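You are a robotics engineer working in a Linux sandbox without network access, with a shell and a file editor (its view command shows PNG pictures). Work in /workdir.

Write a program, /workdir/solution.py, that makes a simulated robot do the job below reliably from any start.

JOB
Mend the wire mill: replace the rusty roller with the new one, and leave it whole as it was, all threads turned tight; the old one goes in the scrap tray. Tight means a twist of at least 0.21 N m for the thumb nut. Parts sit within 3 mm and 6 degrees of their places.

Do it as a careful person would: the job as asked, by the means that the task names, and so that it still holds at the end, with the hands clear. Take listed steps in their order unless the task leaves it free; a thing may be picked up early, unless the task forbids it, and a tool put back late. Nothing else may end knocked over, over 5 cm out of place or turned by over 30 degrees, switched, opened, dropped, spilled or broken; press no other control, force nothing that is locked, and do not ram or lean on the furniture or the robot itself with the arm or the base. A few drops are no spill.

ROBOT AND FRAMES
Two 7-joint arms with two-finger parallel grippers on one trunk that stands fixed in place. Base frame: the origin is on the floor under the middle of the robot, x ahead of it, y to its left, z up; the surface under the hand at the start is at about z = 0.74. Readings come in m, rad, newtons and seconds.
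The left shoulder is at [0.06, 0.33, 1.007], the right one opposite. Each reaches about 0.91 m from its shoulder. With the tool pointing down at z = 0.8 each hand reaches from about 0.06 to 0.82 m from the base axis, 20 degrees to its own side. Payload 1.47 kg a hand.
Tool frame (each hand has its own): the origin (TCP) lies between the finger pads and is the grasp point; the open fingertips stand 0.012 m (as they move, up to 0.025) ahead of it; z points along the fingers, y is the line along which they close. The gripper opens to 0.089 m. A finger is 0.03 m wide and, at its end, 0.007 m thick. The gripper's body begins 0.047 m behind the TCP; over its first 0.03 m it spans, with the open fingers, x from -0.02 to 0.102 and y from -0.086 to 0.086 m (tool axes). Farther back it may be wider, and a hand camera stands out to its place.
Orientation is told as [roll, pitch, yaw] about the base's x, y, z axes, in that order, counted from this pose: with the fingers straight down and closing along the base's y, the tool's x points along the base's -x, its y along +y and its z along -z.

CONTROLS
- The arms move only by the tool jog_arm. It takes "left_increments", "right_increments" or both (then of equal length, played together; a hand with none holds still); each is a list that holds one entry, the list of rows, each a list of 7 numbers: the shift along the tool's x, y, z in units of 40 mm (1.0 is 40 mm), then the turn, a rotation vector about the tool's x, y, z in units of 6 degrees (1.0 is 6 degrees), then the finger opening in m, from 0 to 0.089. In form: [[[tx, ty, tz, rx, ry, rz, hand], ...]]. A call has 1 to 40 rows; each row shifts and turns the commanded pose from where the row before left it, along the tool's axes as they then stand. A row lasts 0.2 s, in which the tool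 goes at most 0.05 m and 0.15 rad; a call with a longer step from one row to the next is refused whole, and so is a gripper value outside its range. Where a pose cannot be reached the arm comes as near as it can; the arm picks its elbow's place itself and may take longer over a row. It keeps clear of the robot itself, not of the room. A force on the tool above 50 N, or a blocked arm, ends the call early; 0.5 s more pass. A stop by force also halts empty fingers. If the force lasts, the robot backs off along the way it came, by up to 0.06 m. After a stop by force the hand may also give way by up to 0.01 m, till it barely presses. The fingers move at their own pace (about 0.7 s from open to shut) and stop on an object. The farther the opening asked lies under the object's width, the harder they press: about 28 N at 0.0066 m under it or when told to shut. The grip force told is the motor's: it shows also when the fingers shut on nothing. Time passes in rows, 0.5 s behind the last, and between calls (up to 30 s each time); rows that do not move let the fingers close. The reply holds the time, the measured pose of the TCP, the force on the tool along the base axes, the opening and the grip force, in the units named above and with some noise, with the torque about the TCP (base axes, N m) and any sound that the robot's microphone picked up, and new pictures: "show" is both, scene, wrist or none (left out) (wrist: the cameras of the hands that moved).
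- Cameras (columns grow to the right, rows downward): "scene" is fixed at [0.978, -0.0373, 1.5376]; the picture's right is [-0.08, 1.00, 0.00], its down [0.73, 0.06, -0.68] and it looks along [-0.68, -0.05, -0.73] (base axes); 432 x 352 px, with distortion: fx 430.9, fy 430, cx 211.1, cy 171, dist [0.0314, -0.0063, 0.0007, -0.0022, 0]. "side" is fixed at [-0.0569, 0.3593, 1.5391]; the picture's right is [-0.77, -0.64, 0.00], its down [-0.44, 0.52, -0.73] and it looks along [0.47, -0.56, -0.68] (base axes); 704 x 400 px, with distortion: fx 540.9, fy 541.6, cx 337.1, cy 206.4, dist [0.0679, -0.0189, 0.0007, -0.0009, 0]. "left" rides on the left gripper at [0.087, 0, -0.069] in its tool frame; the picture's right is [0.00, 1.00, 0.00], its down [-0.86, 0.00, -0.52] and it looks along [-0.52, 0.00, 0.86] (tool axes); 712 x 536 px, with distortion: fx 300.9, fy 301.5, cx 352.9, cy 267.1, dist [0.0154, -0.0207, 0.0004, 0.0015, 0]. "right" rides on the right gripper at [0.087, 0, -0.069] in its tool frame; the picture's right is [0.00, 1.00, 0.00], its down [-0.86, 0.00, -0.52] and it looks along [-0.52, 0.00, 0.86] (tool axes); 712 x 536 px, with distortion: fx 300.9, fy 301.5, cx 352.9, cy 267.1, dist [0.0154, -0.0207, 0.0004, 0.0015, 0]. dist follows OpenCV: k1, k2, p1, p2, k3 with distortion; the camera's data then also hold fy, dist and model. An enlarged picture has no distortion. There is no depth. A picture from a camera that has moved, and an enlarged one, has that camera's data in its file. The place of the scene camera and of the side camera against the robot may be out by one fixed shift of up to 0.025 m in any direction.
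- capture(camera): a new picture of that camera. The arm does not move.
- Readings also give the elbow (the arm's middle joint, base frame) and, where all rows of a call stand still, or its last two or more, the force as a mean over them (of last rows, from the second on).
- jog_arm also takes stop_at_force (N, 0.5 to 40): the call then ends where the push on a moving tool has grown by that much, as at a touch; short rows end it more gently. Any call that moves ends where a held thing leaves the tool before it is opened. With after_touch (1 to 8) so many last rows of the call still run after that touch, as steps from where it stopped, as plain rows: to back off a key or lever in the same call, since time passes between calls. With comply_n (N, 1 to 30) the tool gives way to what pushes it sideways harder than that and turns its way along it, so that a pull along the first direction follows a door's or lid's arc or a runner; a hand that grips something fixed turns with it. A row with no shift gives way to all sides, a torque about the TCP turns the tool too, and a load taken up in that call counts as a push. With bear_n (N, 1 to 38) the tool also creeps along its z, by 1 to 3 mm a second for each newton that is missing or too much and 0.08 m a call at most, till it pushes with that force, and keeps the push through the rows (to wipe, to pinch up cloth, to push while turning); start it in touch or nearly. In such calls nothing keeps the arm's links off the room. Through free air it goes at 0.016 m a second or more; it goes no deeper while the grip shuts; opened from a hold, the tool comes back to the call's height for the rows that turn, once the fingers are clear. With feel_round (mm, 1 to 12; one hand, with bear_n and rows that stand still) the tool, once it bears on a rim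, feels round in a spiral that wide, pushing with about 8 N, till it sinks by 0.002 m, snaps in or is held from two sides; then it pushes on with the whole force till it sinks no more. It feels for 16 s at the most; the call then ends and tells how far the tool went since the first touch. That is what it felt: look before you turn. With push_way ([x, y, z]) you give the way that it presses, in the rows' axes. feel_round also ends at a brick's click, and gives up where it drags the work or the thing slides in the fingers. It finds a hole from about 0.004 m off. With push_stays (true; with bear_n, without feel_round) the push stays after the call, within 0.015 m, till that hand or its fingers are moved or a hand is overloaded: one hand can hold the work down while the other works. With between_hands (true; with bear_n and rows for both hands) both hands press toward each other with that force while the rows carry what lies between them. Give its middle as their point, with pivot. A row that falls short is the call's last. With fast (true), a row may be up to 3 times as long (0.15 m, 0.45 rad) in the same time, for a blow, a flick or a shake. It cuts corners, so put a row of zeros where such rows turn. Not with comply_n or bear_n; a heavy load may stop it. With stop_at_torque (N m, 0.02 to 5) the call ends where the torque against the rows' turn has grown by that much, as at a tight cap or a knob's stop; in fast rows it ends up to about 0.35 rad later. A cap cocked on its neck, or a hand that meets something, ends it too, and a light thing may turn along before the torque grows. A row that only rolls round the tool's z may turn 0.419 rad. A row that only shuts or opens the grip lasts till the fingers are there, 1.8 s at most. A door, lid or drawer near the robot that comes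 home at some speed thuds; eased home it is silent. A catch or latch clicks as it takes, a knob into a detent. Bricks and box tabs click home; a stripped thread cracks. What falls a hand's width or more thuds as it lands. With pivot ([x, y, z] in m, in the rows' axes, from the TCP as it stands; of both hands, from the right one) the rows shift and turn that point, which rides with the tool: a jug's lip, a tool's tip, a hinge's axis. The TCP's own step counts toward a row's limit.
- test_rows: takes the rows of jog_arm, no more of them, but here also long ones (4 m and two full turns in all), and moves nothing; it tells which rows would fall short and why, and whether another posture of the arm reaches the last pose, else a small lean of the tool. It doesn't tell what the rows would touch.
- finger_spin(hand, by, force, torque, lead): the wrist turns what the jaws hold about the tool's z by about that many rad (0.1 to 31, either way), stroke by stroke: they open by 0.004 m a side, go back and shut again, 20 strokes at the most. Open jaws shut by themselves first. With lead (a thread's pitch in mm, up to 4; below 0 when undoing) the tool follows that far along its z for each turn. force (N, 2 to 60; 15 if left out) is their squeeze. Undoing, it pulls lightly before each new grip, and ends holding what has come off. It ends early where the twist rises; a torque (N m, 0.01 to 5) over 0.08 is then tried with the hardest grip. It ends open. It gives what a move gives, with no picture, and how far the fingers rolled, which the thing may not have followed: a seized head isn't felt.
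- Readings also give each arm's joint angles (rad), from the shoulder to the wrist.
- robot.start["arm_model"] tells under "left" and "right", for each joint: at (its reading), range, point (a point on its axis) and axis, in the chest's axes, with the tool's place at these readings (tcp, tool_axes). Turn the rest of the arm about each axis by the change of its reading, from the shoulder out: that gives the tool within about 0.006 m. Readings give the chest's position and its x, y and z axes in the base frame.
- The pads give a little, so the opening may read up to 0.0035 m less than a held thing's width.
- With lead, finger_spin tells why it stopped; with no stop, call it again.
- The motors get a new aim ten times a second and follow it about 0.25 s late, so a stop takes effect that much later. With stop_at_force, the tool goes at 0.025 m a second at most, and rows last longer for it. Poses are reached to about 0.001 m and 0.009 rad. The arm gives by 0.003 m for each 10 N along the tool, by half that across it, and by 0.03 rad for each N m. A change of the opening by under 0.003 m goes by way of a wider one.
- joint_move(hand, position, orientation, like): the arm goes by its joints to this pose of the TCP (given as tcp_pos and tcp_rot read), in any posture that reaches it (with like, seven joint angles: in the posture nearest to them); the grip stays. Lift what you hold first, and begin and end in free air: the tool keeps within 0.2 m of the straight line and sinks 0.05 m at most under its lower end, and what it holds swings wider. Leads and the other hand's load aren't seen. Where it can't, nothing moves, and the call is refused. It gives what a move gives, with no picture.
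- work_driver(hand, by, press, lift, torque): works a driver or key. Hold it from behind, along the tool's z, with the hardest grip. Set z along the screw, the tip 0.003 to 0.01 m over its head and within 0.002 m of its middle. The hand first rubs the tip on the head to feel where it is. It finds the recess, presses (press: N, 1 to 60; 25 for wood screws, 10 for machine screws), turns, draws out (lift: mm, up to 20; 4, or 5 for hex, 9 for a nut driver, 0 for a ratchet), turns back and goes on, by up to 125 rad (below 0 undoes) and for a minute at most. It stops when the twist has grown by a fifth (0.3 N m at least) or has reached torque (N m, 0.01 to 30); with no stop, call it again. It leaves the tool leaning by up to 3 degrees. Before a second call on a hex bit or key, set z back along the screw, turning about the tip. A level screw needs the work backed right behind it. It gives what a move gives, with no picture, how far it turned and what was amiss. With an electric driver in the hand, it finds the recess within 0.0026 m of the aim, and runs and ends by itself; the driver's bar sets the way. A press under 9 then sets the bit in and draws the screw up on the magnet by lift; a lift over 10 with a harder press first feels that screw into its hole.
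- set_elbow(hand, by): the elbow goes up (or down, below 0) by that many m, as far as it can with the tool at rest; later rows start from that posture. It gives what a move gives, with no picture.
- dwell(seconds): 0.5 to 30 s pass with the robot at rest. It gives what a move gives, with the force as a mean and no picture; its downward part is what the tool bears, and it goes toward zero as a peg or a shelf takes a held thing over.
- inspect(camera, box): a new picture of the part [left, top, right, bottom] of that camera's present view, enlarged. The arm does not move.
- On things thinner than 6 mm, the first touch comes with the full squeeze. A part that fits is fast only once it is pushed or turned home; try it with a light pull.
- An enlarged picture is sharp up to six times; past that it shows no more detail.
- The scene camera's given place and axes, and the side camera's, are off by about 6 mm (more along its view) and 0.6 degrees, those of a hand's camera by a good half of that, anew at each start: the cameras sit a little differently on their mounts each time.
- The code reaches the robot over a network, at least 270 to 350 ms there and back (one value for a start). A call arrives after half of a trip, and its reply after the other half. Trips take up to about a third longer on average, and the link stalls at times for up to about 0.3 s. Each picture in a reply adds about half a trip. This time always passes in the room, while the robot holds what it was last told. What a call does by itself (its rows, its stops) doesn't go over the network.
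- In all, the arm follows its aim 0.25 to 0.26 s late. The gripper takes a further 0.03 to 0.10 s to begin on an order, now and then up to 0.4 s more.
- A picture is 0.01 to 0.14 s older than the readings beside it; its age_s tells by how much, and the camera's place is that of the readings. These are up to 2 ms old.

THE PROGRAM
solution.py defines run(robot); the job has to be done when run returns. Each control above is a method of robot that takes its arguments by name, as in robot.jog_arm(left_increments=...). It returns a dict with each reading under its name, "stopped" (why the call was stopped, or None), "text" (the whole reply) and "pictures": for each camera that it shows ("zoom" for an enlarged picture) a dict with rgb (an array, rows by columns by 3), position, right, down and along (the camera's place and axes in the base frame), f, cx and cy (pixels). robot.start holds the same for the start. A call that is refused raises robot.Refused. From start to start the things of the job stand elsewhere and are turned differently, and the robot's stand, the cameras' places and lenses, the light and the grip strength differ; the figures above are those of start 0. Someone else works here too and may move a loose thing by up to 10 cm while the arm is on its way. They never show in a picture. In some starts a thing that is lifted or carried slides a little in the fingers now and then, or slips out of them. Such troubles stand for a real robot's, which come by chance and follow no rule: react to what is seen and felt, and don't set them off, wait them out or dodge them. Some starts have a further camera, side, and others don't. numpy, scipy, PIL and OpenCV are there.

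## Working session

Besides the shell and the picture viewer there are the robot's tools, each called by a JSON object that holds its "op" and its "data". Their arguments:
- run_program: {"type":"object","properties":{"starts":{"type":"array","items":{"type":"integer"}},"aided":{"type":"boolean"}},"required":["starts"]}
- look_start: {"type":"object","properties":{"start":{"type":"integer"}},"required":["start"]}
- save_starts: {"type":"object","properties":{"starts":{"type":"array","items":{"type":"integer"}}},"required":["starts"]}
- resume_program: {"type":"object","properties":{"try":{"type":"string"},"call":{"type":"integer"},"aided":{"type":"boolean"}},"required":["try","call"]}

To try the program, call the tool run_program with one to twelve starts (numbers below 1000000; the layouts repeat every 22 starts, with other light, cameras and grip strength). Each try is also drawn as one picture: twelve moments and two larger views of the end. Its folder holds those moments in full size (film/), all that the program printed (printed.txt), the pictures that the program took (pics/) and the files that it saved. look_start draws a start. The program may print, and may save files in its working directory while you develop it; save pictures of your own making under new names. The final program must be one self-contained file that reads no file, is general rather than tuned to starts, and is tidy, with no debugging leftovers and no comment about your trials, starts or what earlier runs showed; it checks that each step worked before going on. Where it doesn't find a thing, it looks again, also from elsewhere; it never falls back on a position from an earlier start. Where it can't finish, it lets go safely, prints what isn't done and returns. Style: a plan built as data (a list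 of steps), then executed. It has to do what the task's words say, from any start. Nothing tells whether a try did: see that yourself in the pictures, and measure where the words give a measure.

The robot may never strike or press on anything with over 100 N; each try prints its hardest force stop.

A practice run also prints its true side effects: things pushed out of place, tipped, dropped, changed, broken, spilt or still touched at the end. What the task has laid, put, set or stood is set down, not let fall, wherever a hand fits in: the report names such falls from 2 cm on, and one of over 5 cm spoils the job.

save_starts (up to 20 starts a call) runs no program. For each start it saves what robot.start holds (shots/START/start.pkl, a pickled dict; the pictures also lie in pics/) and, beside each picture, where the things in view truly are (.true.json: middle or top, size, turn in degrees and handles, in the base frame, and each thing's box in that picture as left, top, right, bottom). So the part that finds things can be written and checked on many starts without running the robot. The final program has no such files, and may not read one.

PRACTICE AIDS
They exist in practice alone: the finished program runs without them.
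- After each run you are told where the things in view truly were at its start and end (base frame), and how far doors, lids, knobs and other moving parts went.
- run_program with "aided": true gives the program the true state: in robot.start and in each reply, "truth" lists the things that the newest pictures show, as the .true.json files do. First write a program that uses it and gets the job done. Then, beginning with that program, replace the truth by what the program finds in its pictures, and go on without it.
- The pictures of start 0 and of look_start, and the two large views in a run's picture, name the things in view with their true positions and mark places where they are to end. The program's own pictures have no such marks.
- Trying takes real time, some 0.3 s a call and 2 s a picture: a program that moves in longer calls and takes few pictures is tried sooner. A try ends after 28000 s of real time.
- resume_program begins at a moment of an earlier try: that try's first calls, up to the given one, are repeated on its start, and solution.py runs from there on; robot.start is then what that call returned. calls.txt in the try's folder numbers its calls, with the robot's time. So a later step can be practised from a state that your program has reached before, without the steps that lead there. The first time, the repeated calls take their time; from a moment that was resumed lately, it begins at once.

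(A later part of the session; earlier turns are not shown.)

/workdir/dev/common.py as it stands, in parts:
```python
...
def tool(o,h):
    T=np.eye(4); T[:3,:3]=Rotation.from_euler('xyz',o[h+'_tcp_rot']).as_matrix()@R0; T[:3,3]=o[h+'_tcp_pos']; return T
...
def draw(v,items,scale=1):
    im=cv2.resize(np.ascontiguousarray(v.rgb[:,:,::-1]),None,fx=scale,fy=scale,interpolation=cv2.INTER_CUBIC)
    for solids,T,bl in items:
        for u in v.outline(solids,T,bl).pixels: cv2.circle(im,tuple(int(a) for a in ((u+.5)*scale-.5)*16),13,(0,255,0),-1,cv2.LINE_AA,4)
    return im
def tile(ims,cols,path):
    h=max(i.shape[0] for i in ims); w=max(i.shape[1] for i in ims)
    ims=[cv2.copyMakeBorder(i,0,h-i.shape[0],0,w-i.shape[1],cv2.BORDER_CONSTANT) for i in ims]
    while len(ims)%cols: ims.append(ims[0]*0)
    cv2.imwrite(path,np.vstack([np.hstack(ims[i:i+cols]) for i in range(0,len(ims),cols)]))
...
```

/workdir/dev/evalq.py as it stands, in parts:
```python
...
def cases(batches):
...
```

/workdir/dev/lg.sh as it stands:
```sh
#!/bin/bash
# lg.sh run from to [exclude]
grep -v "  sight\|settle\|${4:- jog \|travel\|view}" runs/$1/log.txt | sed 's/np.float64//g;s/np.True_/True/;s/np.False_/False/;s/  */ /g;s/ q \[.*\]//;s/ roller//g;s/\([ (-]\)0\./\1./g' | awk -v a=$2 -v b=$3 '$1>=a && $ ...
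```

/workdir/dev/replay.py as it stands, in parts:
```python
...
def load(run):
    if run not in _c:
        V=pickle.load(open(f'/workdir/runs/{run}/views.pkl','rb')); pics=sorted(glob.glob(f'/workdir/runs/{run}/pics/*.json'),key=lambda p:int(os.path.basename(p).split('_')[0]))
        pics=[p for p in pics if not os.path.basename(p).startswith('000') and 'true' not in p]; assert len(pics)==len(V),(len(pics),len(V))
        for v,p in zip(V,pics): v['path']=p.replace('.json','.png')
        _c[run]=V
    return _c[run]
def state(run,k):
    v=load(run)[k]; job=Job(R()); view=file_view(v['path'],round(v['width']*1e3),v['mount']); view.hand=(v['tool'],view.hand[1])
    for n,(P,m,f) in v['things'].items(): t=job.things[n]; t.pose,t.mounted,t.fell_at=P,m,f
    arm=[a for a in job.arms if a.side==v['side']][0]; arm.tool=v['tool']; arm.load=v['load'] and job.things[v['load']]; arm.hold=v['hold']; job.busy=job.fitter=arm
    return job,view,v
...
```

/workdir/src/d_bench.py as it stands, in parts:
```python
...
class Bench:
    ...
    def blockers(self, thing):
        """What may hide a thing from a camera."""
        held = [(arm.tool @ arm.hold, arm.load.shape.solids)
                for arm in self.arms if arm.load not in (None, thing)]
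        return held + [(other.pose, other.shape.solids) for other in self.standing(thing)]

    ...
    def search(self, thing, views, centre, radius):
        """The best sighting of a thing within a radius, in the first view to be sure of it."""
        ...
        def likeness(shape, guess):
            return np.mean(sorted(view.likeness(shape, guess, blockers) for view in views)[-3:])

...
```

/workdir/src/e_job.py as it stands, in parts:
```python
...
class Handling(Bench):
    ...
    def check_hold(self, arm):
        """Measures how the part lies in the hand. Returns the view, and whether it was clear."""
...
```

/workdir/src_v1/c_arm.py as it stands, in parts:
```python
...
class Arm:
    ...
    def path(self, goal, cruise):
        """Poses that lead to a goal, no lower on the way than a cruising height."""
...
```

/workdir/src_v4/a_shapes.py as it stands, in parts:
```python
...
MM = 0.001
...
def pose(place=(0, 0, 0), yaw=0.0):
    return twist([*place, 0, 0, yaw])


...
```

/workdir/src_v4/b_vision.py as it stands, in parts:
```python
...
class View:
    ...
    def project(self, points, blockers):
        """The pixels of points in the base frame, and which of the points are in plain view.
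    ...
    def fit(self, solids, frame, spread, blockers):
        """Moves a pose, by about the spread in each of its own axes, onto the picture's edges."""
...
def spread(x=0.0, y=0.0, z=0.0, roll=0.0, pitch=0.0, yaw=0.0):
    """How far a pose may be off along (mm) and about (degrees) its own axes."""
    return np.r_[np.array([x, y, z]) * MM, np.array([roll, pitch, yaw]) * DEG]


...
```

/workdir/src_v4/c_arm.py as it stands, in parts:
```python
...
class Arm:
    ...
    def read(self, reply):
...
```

```bash
cd /workdir && W=210 dev/lg.sh 027_start45 640 730 "XXX" | head -70; echo; W=200 dev/lg.sh 027_start44 585 625 "XXX" | head -30
```

```text
 640.7 #308 jog l 1 [0.6316, .1038, .8894] [ -.1 -.4 135.2] F [0.1, .1, -5.5] Tz -.01 w .0299 25.2 
 642.6 #309 jog l 5 {'stop_at_force': 5} [0.6314, .1039, .8781] [ -.1 -.4 135.2] F [-.4, -.8, -5.7] Tz .03 w .0299 25.0 
 644.3 #310 jog l 8 {'stop_at_force': 12} [0.6317, .1039, .878] [ -.2 -.2 134.8] F [-.9, -1.4, -4.6] Tz -.05 w .0299 24.8 stopped in row 4 (left hand): the force on the tool changed by as much as was asked; the
 644.3 #310 put in [ -.157 .584 -15.679 .218 .402 .216]
 645.7 #311 jog l 3 {'stop_at_force': 16} [0.6311, .1036, .8921] [ -.1 -.5 135. ] F [-.3, -.2, -5.6] Tz .0 w .0299 25.0 
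 645.7 #312 truth grooved (.634, .101, .876) -45.0 1
 645.7 #312 view left 32
 645.7 #312 hold grooved .86 [ -1.789 -1.065 16.841 .537 -.491 179.957]
 647.7 #313 jog l 1 [0.6305, .1068, .8932] [ .3 -.7 135. ] F [1.0, -.2, -5.8] Tz -.02 w .0299 25.5 
 648.7 #314 jog l 1 [0.6319, .1048, .8928] [ .6 -.4 135. ] F [-.1, -.1, -5.2] Tz .01 w .0299 25.5 
 649.8 #315 jog l 1 [0.632, .1048, .8895] [ .1 -.2 135. ] F [-.6, -.5, -5.4] Tz -.01 w .0299 25.6 
 651.0 #316 jog l 1 [0.6308, .1049, .8888] [ .5 -.4 135. ] F [-.9, .7, -5.9] Tz .01 w .0299 25.1 
 652.1 #317 jog l 1 [0.6316, .1053, .8882] [ .2 -.3 135. ] F [0.5, .0, -6.2] Tz .03 w .0299 25.2 
 653.2 #318 jog l 1 [0.6316, .1057, .8893] [ .2 -.3 135. ] F [-1.1, -.1, -6.5] Tz -.03 w .0299 25.2 
 655.0 #319 jog l 5 {'stop_at_force': 5} [0.6316, .1045, .8785] [ .3 -.3 134.9] F [-1.7, -1.0, -4.6] Tz -.04 w .0299 25.2 
 657.0 #320 jog l 9 {'stop_at_force': 12} [0.6307, .1053, .877] [ .4 -.3 134.9] F [-3.5, .6, -4.6] Tz .05 w .0299 25.2 stopped in row 6 (left hand): the force on the tool changed by as much as was asked; the co
 658.6 #321 jog l 8 {'stop_at_force': 12} [0.6303, .1057, .8754] [ .4 -.4 135. ] F [-.6, .6, -6.5] Tz .0 w .0299 25.2 stopped in row 4 (left hand): the force on the tool changed by as much as was asked; the com
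 660.9 #322 jog l 7 {'stop_at_force': 12} [0.6305, .1055, .8625] [ .3 -.6 135. ] F [-4.3, .5, -1.5] Tz .11 w .0299 25.4 
 660.9 #322 put in [-.971 .313 -.057 .027 -.288 .017]
 662.5 #323 jog l 1 [0.6309, .1054, .8629] [ .3 -.6 135. ] F [0.8, -.4, -.9] Tz .01 w .0413 .1 
 664.3 #324 jog l 5 [0.6326, .1057, .9353] [ .6 -.3 135. ] F [1.1, .3, -.4] Tz .01 w .0413 .1 
 664.3 #324 travel left lack .0000 rows 3 top .936 [ 6. 9. 9. 59.] [ .613 -.374 .936 2.729]
 665.9 #325 jog l 3 [0.6301, .1064, .9348] [ -.1 . 135. ] F [-.5, -.6, -.7] Tz .01 w .0413 .1 
 665.9 #326 truth grooved (.633, .102, .846) -45.0 0
 665.9 #326 view left 33
 665.9 #326 ===== put back the bridge
 665.9 #326 way bridge ('left', 'cost 1.33', True, (.049), '(.7528 .1468 .7665 y135 p-0 r0)')
 665.9 #326 travel left lack .0000 rows 8 top .935 [18. 21. 20. 65.] [ .717 -.259 .841 2.614]
 669.7 #327 jog l 9 [0.7515, .1474, .8421] [ .1 -.1 135. ] F [-.2, -.5, 1.1] Tz -.03 w .0413 .1 
 671.0 #328 jog l 1 [0.7516, .1473, .8426] [ .1 . 135. ] F [0.3, -.3, -.4] Tz .03 w .0491 .1 
 671.0 #329 view left 34
 671.0 #329 way bridge ('left', 'cost .33', True, (.049), '(.7531 .1468 .7665 y135 p-0 r0)')
 674.3 #330 jog l 7 {'stop_at_force': 5} [0.7505, .1482, .8101] [ .1 -.1 135. ] F [0.8, .0, .2] Tz -.02 w .0491 .1 
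 676.9 #331 jog l 9 {'stop_at_force': 5} [0.7529, .1471, .7682] [ . . 135.] F [-.4, -.4, -.4] Tz .0 w .0491 .0 
 678.0 #332 jog l 1 [0.7536, .1474, .7657] [ .1 -.1 135. ] F [0.4, .1, .5] Tz .01 w .0491 .0 
 679.1 #333 jog l 1 [0.7538, .1464, .7671] [ .1 -.1 135. ] F [-.4, .2, -.5] Tz -.01 w .0491 .0 
 680.1 #334 jog l 1 [0.7529, .1461, .7656] [ . . 135.] F [0.0, .0, .6] Tz .01 w .0491 .1 
 681.2 #335 jog l 1 [0.7521, .1474, .7668] [ -.4 .2 135. ] F [-.4, .3, .2] Tz .04 w .0491 .1 
 682.7 #336 jog l 1 [0.7519, .147, .767] [ -.2 .2 134.8] F [-.7, -1.6, .7] Tz -.15 w .0319 27.8 
 682.7 #336 travel left lack .0000 rows 8 top .928 [19. 21. 22. 64.] [ .612 -.374 .924 2.728]
 685.8 #337 jog l 11 [0.6357, .1141, .9302] [ -2. 1.2 136.6] F [7.9, 5.6, .3] Tz .57 w .0356 28.0 
 685.8 #338 truth mill bridge (.694, .085, .851) -26.0 47
 685.8 #338 view left 35
 685.8 #338 hold bridge .41 [ .975 . 17.006 -.36 .269 179.837]
 685.8 #338 TROUBLE put back the bridge the bridge does not lie well in the hand
 685.8 #338 ===== put back the bridge
 685.8 #338 spot bridge (.0550 .1150 .0100 y2 p-0 r-0) (.7498 .1491 .7670 y137 p0 r-0)
 685.8 #338 travel left lack .0000 rows 7 top .927 [16. 19. 18. 65.] [ .713 -.256 .807 2.641]
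 690.0 #339 jog l 9 [0.7398, .1379, .7956] [ 1.4 -.9 135.4] F [0.5, -.4, -2.9] Tz .09 w .0317 27.7 
 690.0 #339 TROUBLE put back the bridge the left arm fell short of its aim
 690.0 #339 ===== put back the bridge
 690.0 #339 spot bridge (-.2150 .1000 .0100 y46 p0 r-0) (.5479 .3285 .7670 y-180 p0 r-0)
 690.0 #339 travel left lack .0000 rows 14 top .856 [24. 35. 31. 50.] [ .488 -.003 .807 3.152]
 695.0 #340 jog l 16 [0.5477, .3303, .805] [ .2 -.2 -179.7] F [-.6, -.5, -3.8] Tz .0 w .0317 27.2 
 695.0 #341 truth mill bridge (.637, .331, .766) .0 13
 695.0 #341 truth thumb nut (.835, .197, .755) 121.0 90
 695.0 #341 truth wire mill leaflet (.869, .354, .873) -41.0 0
 695.0 #341 view left 36
 695.0 #341 hold bridge .45 [ .975 . 17.006 -.36 .269 179.837]
 697.6 #342 jog l 1 [0.5466, .3309, .8027] [ .1 .7 -179.8] F [0.8, -.5, -2.6] Tz -.02 w .0317 28.2 
 700.4 #343 jog l 6 {'stop_at_force': 4} [0.5484, .329, .776] [ -.2 .2 -179.9] F [-2.4, -.3, -1.0] Tz -.09 w .0317 27.8 
 702.6 #344 jog l 10 {'stop_at_force': 4} [0.5484, .3283, .769] [ -.2 .3 -179.7] F [0.7, .3, .0] Tz .06 w .0317 28.0 stopped in row 7 (left hand): the force on the tool changed by as much as was asked; the comm
 702.6 #344 lowered True (.5495 .3284 .7520 y0 p-0 r0) 2.0
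 704.0 #345 jog l 1 [0.5484, .3283, .769] [ -.2 .2 -179.7] F [-.1, .1, -.1] Tz .0 w .0407 .0 
 705.8 #346 jog l 5 [0.5474, .3286, .8449] [ -.2 .2 -179.7] F [-.8, .3, 1.1] Tz -.02 w .0407 .1 
 705.8 #347 truth mill bridge (.639, .329, .748) .0 0
 705.8 #347 truth thumb nut (.645, .255, .748) 105.0 0
 705.8 #347 truth wire mill leaflet (.87, .355, .873) -41.0 0
 705.8 #347 view left 37
 705.8 #347 fallen bridge still .36 free .38 (.5584 .3280 .7499 y0 p0 r-0) (.5585 .3280 .7495 y0 p1 r-0)

 588.0 #263 jog r 4 [0.5527, -.1558, .8733] [ -.1 .1 -100. ] F [-1.3, -.4, .8] Tz .01 w .0481 .0 
 589.2 #264 jog r 1 [0.5525, -.1558, .873] [ -.1 .1 -100. ] F [-.3, -.3, .4] Tz -.03 w .0372 .1 
 590.5 #265 jog r 2 [0.5537, -.1542, .842] [ .1 -.3 -99.9] F [0.3, -.4, .1] Tz -.01 w .0372 .0 
 590.5 #266 truth thumb nut (.419, .1, .748) -38.0 0
 590.5 #266 view right 28
 590.5 #266 way crank-side nut ('right', 'cost 2.13', True, (.037), '(.5524 -.1547 .7675 y-100 p0 r0)')
 595.7 #267 jog r 6 {'stop_at_force': 5} [0.5539, -.1539, .8274] [ .1 -.3 -100. ] F [0.2, -.1, -.2] Tz .02 w .0366 .1 stopped in row 5 (right hand): the force on the tool changed by as much as was ask
 597.1 #268 jog r 3 [0.554, -.1561, .8668] [ . .1 -100. ] F [0.3, .1, .9] Tz .01 w .0373 .0 
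 597.1 #268 TROUBLE screw on the crank-side nut the fingers met something on their way to the crank-side nut
 597.1 #268 ===== screw on the crank-side nut
 597.1 #268 way crank-side nut ('right', 'cost 3.26', True, (.037), '(.5537 -.1585 .7675 y110 p0 r-0)')
 597.1 #268 travel right lack .0000 rows 23 top .879 [52. 54. 54. 90.] [0.523 .334 .873 1.585]
 604.5 #269 jog r 23 [0.5518, -.1571, .8727] [ .2 . 110.1] F [-.9, -.3, .5] Tz .02 w .0373 .1 
 605.7 #270 jog r 2 [0.5542, -.1588, .8432] [ .2 . 110.2] F [-.2, -.8, -.1] Tz .01 w .0373 .1 
 605.7 #271 truth mill bridge (.469, -.07, .869) -90.0 0
 605.7 #271 view right 29
 605.7 #271 way crank-side nut ('right', 'cost 2.60', True, (.037), '(.5546 -.1625 .7674 y110 p0 r-0)')
 610.2 #272 jog r 1 [0.554, -.1621, .8418] [ .2 . 109.7] F [0.4, .0, -.7] Tz .01 w .0373 .1 
 612.3 #273 jog r 6 {'stop_at_force': 5} [0.5539, -.1632, .8113] [ -.2 .2 109.7] F [-.7, -.3, .2] Tz -.02 w .0373 .1 
 615.0 #274 jog r 9 {'stop_at_force': 5} [0.5544, -.1597, .7662] [ -.3 -.2 110.1] F [0.6, .3, -.2] Tz -.04 w .0373 .0 
 616.0 #275 jog r 1 [0.5548, -.1625, .7687] [ .2 . 110.4] F [-.8, .4, .9] Tz .01 w .0373 .1 
 617.1 #276 jog r 1 [0.5547, -.1635, .7677] [ .1 . 110. ] F [0.0, .0, -.5] Tz .0 w .0373 .1 
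 618.3 #277 jog r 1 [0.5558, -.1626, .7681] [ .1 . 110. ] F [-.2, -.4, .3] Tz -.03 w .0373 .2 
 619.4 #278 jog r 1 [0.5547, -.1629, .7666] [ .1 . 110. ] F [-.1, .2, .4] Tz .04 w .0373 .1 
 620.6 #279 jog r 1 [0.5542, -.1628, .7662] [ -.3 .1 110. ] F [0.4, .1, .0] Tz -.01 w .0304 25.9 
 620.6 #279 travel right lack .0000 rows 33 top .932 [ 79. 76. 92. 102.] [0.449 .415 .932 5.061]
```

```bash
cd /workdir && cat > dev/shift.py <<'EOF'
exec(open('/workdir/dev/cases.py').read())
n=0
for run in sorted(os.path.basename(p) for p in glob.glob('/workdir/runs/026_*')+glob.glob('/workdir/runs/027_*')):
    for k,v in enumerate(load(run)):
        if v['load']!='bridge' or v['tool'][2,3]>.83 or v['things']['bridge'][2] is not None: continue
        job,view,v=state(run,k); arm=job.busy; job.look=lambda a:view; H=arm.hold; out=[]
        note=lambda *a: out.append(a[2]) if a[0]=='hold' else None
        for s in (0,-90,90,-70,70,-45,45):
            arm.hold=H@pose((s*MM,0,0)); job.check_hold(arm)
        print(run,k,*out)
EOF
OMP_NUM_THREADS=1 python3 dev/shift.py; grep -h "fingers missed" runs/02[2-7]*/printed.txt | sort | uniq -c; ls -d runs/02[2-7]* | wc -l
```

```text
026_start30 14 1.14 0.48 0.63 0.51 0.63 0.59 0.59
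026_start31 12 1.05 0.61 0.69 0.57 0.61 0.58 0.65
026_start32 9 1.12 0.58 0.67 0.60 0.62 0.61 0.64
026_start33 9 1.10 0.47 0.71 0.52 0.67 0.57 0.65
026_start34 9 1.09 0.40 0.59 0.52 0.62 0.58 0.69
026_start35 9 1.03 0.64 0.52 0.59 0.53 0.62 0.61
026_start36 12 1.09 0.61 0.69 0.66 0.68 0.62 0.65
026_start37 12 1.10 0.58 0.64 0.55 0.64 0.60 0.63
027_start38 9 1.03 0.64 0.56 0.61 0.54 0.61 0.59
027_start39 8 0.99 0.61 0.70 0.62 0.62 0.62 0.62
027_start39 27 1.07 0.54 0.63 0.53 0.66 0.63 0.65
027_start40 9 1.07 0.60 0.72 0.54 0.77 0.58 0.67
027_start41 9 1.09 0.59 0.48 0.63 0.56 0.67 0.60
027_start43 9 1.09 0.58 0.65 0.54 0.59 0.62 0.64
027_start45 8 1.00 0.63 0.62 0.66 0.58 0.63 0.64
027_start45 36 0.45 0.00 0.76 0.00 0.83 0.10 0.60
027_start46 12 1.12 0.63 0.47 0.66 0.51 0.65 0.53
027_start47 9 1.03 0.63 0.65 0.64 0.65 0.61 0.65
027_start48 9 1.01 0.53 0.63 0.53 0.61 0.55 0.71
027_start49 9 1.04 0.57 0.66 0.60 0.66 0.63 0.71
      1 Could not lay the rusty roller in the scrap tray: the fingers missed the rusty roller.
      1 Could not put back the grooved roller: the fingers missed the grooved roller.
      1 Could not put in the new roller: the fingers missed the new roller.
      2 Could not screw on the crank-side nut: the fingers missed the crank-side nut.
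      1 Could not take out the grooved roller: the fingers missed the grooved roller.
      1 Could not upset: the fingers missed the new roller.
44
```

```bash
cd /workdir && python3 - <<'EOF'
import glob,re,collections,numpy as np
S=collections.defaultdict(list)
for f in glob.glob('runs/02[2-7]*/log.txt'):
    L=open(f).read().split('\n'); last=None
    for l in L:
        if ' spot ' in l: last='park'
        if ' way ' in l: last='way'
        m=re.search(r' hold (.*?) ([01]\.\d\d) ',l)
        if m and last: S[m.group(1).replace('crank-side ','').replace('other ',''),last].append(float(m.group(2))); last=None
for k in sorted(S): print(k,len(S[k]),np.percentile(S[k],[0,5,10,25,50]).round(2))
EOF
python3 - <<'EOF'
import glob,re,numpy as np
for f in sorted(glob.glob('/workdir/runs/0[12]*/log.txt')):
    L=open(f).read().split('\n')
    for i,l in enumerate(L):
        if 'TROUBLE' in l and 'fingers missed' in l:
            w=[x for x in L[:i] if ' way ' in x][-1]; p=np.array(re.search(r'\((\S+) (\S+) \S+ y',w).groups(),float); name=l.split('missed the ')[1]; key={'bridge':'mill bridge'}.get(name,'thumb nut' if 'nut' in name else name)
            t=[x for x in L[i:i+40] if 'truth '+key in x]
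            if t: q=np.array(re.search(r'\((\S+), (\S+),',t[0]).groups(),float); print(f[14:26],name,round(np.linalg.norm(p-q),3),end='; ')
EOF
```

```text
('bridge', 'park') 39 [0.45 0.87 0.92 0.94 1.  ]
('bridge', 'way') 27 [0.35 0.55 0.86 0.93 0.99]
('grooved roller', 'park') 50 [0.68 0.69 0.71 0.73 0.78]
('grooved roller', 'way') 43 [0.63 0.64 0.65 0.76 0.85]
('new roller', 'park') 43 [0.74 0.74 0.78 0.82 0.84]
('new roller', 'way') 52 [0.69 0.71 0.75 0.79 0.82]
('nut', 'park') 84 [0.68 0.83 0.92 0.96 1.01]
('nut', 'way') 66 [0.81 0.85 0.88 0.95 1.01]
('rusty roller', 'park') 16 [0.71 0.72 0.74 0.77 0.82]
('rusty roller', 'way') 32 [0.73 0.77 0.78 0.81 0.86]Traceback (most recent call last):
  File "<stdin>", line 6, in <module>
IndexError: list index out of range
```

```bash
cd /workdir && grep -n " hold .* 0\.[0-6][0-9] " runs/02[2-7]*/log.txt | sed 's/runs\///;s/\/log.txt//;s/  */ /g' | cut -c1-130 | awk '{k=$1; sub(/:.*/,"",k); c[k]++; if (c[k]<=3) print}' | head -40; python3 - <<'EOF'
import glob,re,numpy as np
for f in sorted(glob.glob('/workdir/runs/0[12]*/log.txt')):
    L=open(f).read().split('\n')
    for i,l in enumerate(L):
        if 'TROUBLE' in l and 'fingers missed' in l:
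          try:
            w=[x for x in L[:i] if ' way ' in x][-1]; p=np.array(re.search(r'\((\S+) (\S+) \S+ y',w).groups(),float); name=l.split('missed the ')[1]; key={'bridge':'mill bridge'}.get(name,'thumb nut' if 'nut' in name else name)
            t=[x for x in L[i:i+40] if 'truth '+key in x]
            if t: q=np.array(re.search(r'\((\S+), (\S+),',t[0]).groups(),float); print(f[14:26],name,round(np.linalg.norm(p-q),3),end='; ')
          except Exception: pass
EOF
```

```text
022_start1:221: 252.2 #99 hold other nut 1.00 [ 0.438 0.63 16.939 0.291 -0.22 -10.636]
022_start1:520: 467.3 #200 hold new roller 0.81 [ 0.821 0.659 16.882 0.41 0.199 179.935]
022_start12:498: 382.7 #158 hold other nut 0.93 [ 0.42 0.89 16.701 0.066 0.489 60.082]
022_start13:354: 290.8 #112 hold other nut 0.99 [-0.951 0.13 15.685 -0.032 -0.055 89.616]
022_start14:148: 153.7 #51 hold crank-side nut 0.95 [ 0.17 -0.733 15.683 0.238 -0.186 -10.816]
022_start14:426: 375.2 #148 hold bridge 0.98 [ 0.725 -0.777 16.097 0.65 -6.362 -179.582]
022_start5:3428:1654.5 #344 hold rusty roller 0.73 [ 0.132 -0.361 15.799 -77.738 -0.06 0.02 ]
024_start22:656: 479.6 #191 hold grooved roller 0.67 [ 0.402 -0.061 17.094 -0.571 -0.503 0.157]
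024_start27:383: 288.7 #116 hold bridge 0.99 [ 1.449 0.463 16.605 0.54 -0.114 -179.813]
024_start27:741: 442.8 #174 hold rusty roller 0.80 [ -0.167 -1.354 17.247 -1.404 0.54 179.91 ]
024_start27:1311: 671.5 #278 hold grooved roller 0.65 [ 0.269 0.387 15.585 -59.484 -1.315 -0.354]
025_start27:97: 55.0 #19 hold new roller 0.69 [ 2.706 0.433 16.233 -0.921 -0.188 0.459]
025_start27:1456: 475.0 #219 hold new roller 0.85 [ 0.991 0.61 17.978 1.84 -0.252 -179.874]
025_start27:1500: 499.7 #235 hold new roller 0.88 [ 1.411 0.577 17.532 -2.043 0.28 179.77 ]
025_start29:1656: 572.5 #270 hold new roller 0.94 [ 0.651 -2.335 15.008 -0.36 -15.92 0.02 ]
025_start3:181: 112.4 #37 hold new roller 0.81 [-2.232 0.24 17.429 -0.337 0.895 0.038]
026_start31:139: 137.7 #48 hold crank-side nut 1.05 [ 0.23 -1.094 16.334 -0.175 -0.125 14.208]
026_start31:2019: 870.6 #354 hold other nut 1.14 [ 0.059 -1.129 16.136 0.08 -1.011 -90.281]
026_start32:1364: 731.5 #324 hold other nut 1.11 [ 2.038 -0.042 16.441 0.58 0.985 -149.922]
026_start35:668: 385.5 #167 hold rusty roller 0.84 [-1.181 0.54 15.898 -0.021 0.616 0.131]
026_start35:965: 532.0 #247 hold crank-side nut 0.95 [-15.017 0.54 22.285 -63.912 110.785 -33.789]
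026_start36:1477: 626.9 #252 hold new roller 0.87 [ -1.429 -0.771 18.233 -2.03 0.07 179.837]
027_start38:916: 320.4 #116 hold bridge 1.03 [ 1.374 -0.25 15.821 -0.07 0.092 0.12 ]
027_start38:2087: 579.2 #205 hold new roller 0.84 [ 1.107 0.23 15.994 0.049 0.792 0.284]
027_start39:595: 294.2 #119 hold bridge 0.99 [ -0.386 0.35 16.412 0.398 -0.208 -179.952]
027_start39:2121: 715.7 #292 hold grooved roller 0.84 [ 0.031 0.42 19.473 0.435 88.2 -156.827]
027_start39:2130: 720.4 #294 hold grooved roller 0.85 [ -0.003 0.67 19.091 0.714 90.155 -155.726]
027_start40:2409: 977.5 #439 hold other nut 1.05 [ 1.479 -0.835 16.583 0.418 0.08 -179.805]
027_start42:1793: 710.7 #307 hold bridge 0.35 [-0.491 0. 16.967 -0.295 33.621 -0.079]
027_start42:2313: 963.6 #428 hold other nut 0.68 [ -4.561 0.177 23.571 -32.808 31.733 -85.867]
027_start43:222: 242.8 #104 hold other nut 1.10 [ 0.18 -0.297 15.965 0.517 -0.284 -10.072]
027_start43:1583: 682.2 #309 hold new roller 0.84 [-11.434 -0.248 17.342 -1.444 0.18 179.78 ]
027_start44:1254: 753.9 #342 hold other nut 1.05 [ 0.585 0.61 16.87 0.19 -0.301 0.101]
027_start45:1373: 631.5 #300 hold grooved roller 0.87 [ -1.498 -0.978 16.738 0.991 0.02 179.98 ]
027_start45:1445: 685.8 #338 hold bridge 0.41 [ 0.975 0. 17.006 -0.36 0.269 179.837]
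027_start45:1463: 695.0 #341 hold bridge 0.45 [ 0.975 0. 17.006 -0.36 0.269 179.837]
027_start46:861: 299.7 #110 hold other nut 1.09 [-0.341 0.063 16.446 -0.187 0.04 70.178]
027_start48:2179: 938.5 #403 hold other nut 1.11 [ -0.121 0.44 16.634 0.545 0.841 -149.774]
025_start3/l new roller 0.088; 026_start32/ grooved roller 0.075; 026_start33/ rusty roller 0.092; 027_start38/ grooved roller 0.076; 027_start40/ crank-side nut 0.09; 027_start48/ crank-side nut 0.087; 027_start49/ new roller 0.073; 
```

```bash
cd /workdir && python3 - <<'EOF'
import glob,re,collections,numpy as np
out=[]
for f in sorted(glob.glob('runs/02[2-7]*/log.txt')):
    k=None
    for l in open(f):
        m=re.search(r' view \w+ (\d+)',l)
        if m: k=m.group(1)
        m=re.search(r' hold (\w+) roller ([01]\.\d\d) ',l)
        if m and float(m.group(2))<.7: out.append(f'{f[5:-8]}:{k}:{m.group(1)} {m.group(2)}')
print('; '.join(out))
EOF
```

```text
024_start22:22:grooved 0.67; 024_start27:37:grooved 0.65; 024_start27:38:grooved 0.69; 024_start27:41:grooved 0.63; 024_start27:42:grooved 0.68; 024_start27:45:grooved 0.64; 024_start27:49:grooved 0.64; 024_start27:50:grooved 0.69; 024_start27:53:grooved 0.63; 025_start27:5:new 0.69
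```

```bash
cd /workdir && cat > dev/holds.py <<'EOF'
exec(open('/workdir/dev/cases.py').read())
ims=[]
for a in sys.argv[1:]:
    run,k=a.split(':'); job,view,v=state(run,int(k)); arm=job.busy; job.look=lambda a:view; part=arm.load
    note=lambda *a: print(*a) if a[0]=='hold' else None
    job.check_hold(arm); P=arm.tool@arm.hold; e,_=view.fit(part.shape.solids,P,spread(.5,.5,.5,1,1,1),job.blockers(part)); print('  edges %.2f colours %.2f'%(e,view.likeness(part.shape,P,job.blockers(part))))
    c=view.project(P[None,:3,3],[])[0][0]; sc=1.3
    for im in (draw(view,[],sc),draw(view,[(part.shape.solids,P,job.blockers(part))],sc)): ims.append(cv2.getRectSubPix(im,(380,480),tuple(map(float,(c+.5-[0,40])*sc))))
tile(ims,4,'/workdir/v/a.png')
EOF
OMP_NUM_THREADS=1 python3 dev/holds.py 024_start22:22 024_start27:41 024_start27:50 025_start27:5
```

```text
hold grooved roller 0.78 [ 0.394 -0.079 17.062 -0.39  -0.472  0.14 ]
  edges 0.60 colours 0.73
hold grooved roller 0.73 [  1.874   1.046  19.276 107.093  -0.675  -0.11 ]
  edges 0.56 colours 0.56
hold grooved roller 0.76 [  1.179   0.512  16.292 -57.914  -0.163   0.147]
  edges 0.60 colours 0.67
hold new roller 0.69 [ 2.706  0.433 16.233 -0.921 -0.188  0.459]
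  edges 0.55 colours 0.58
```

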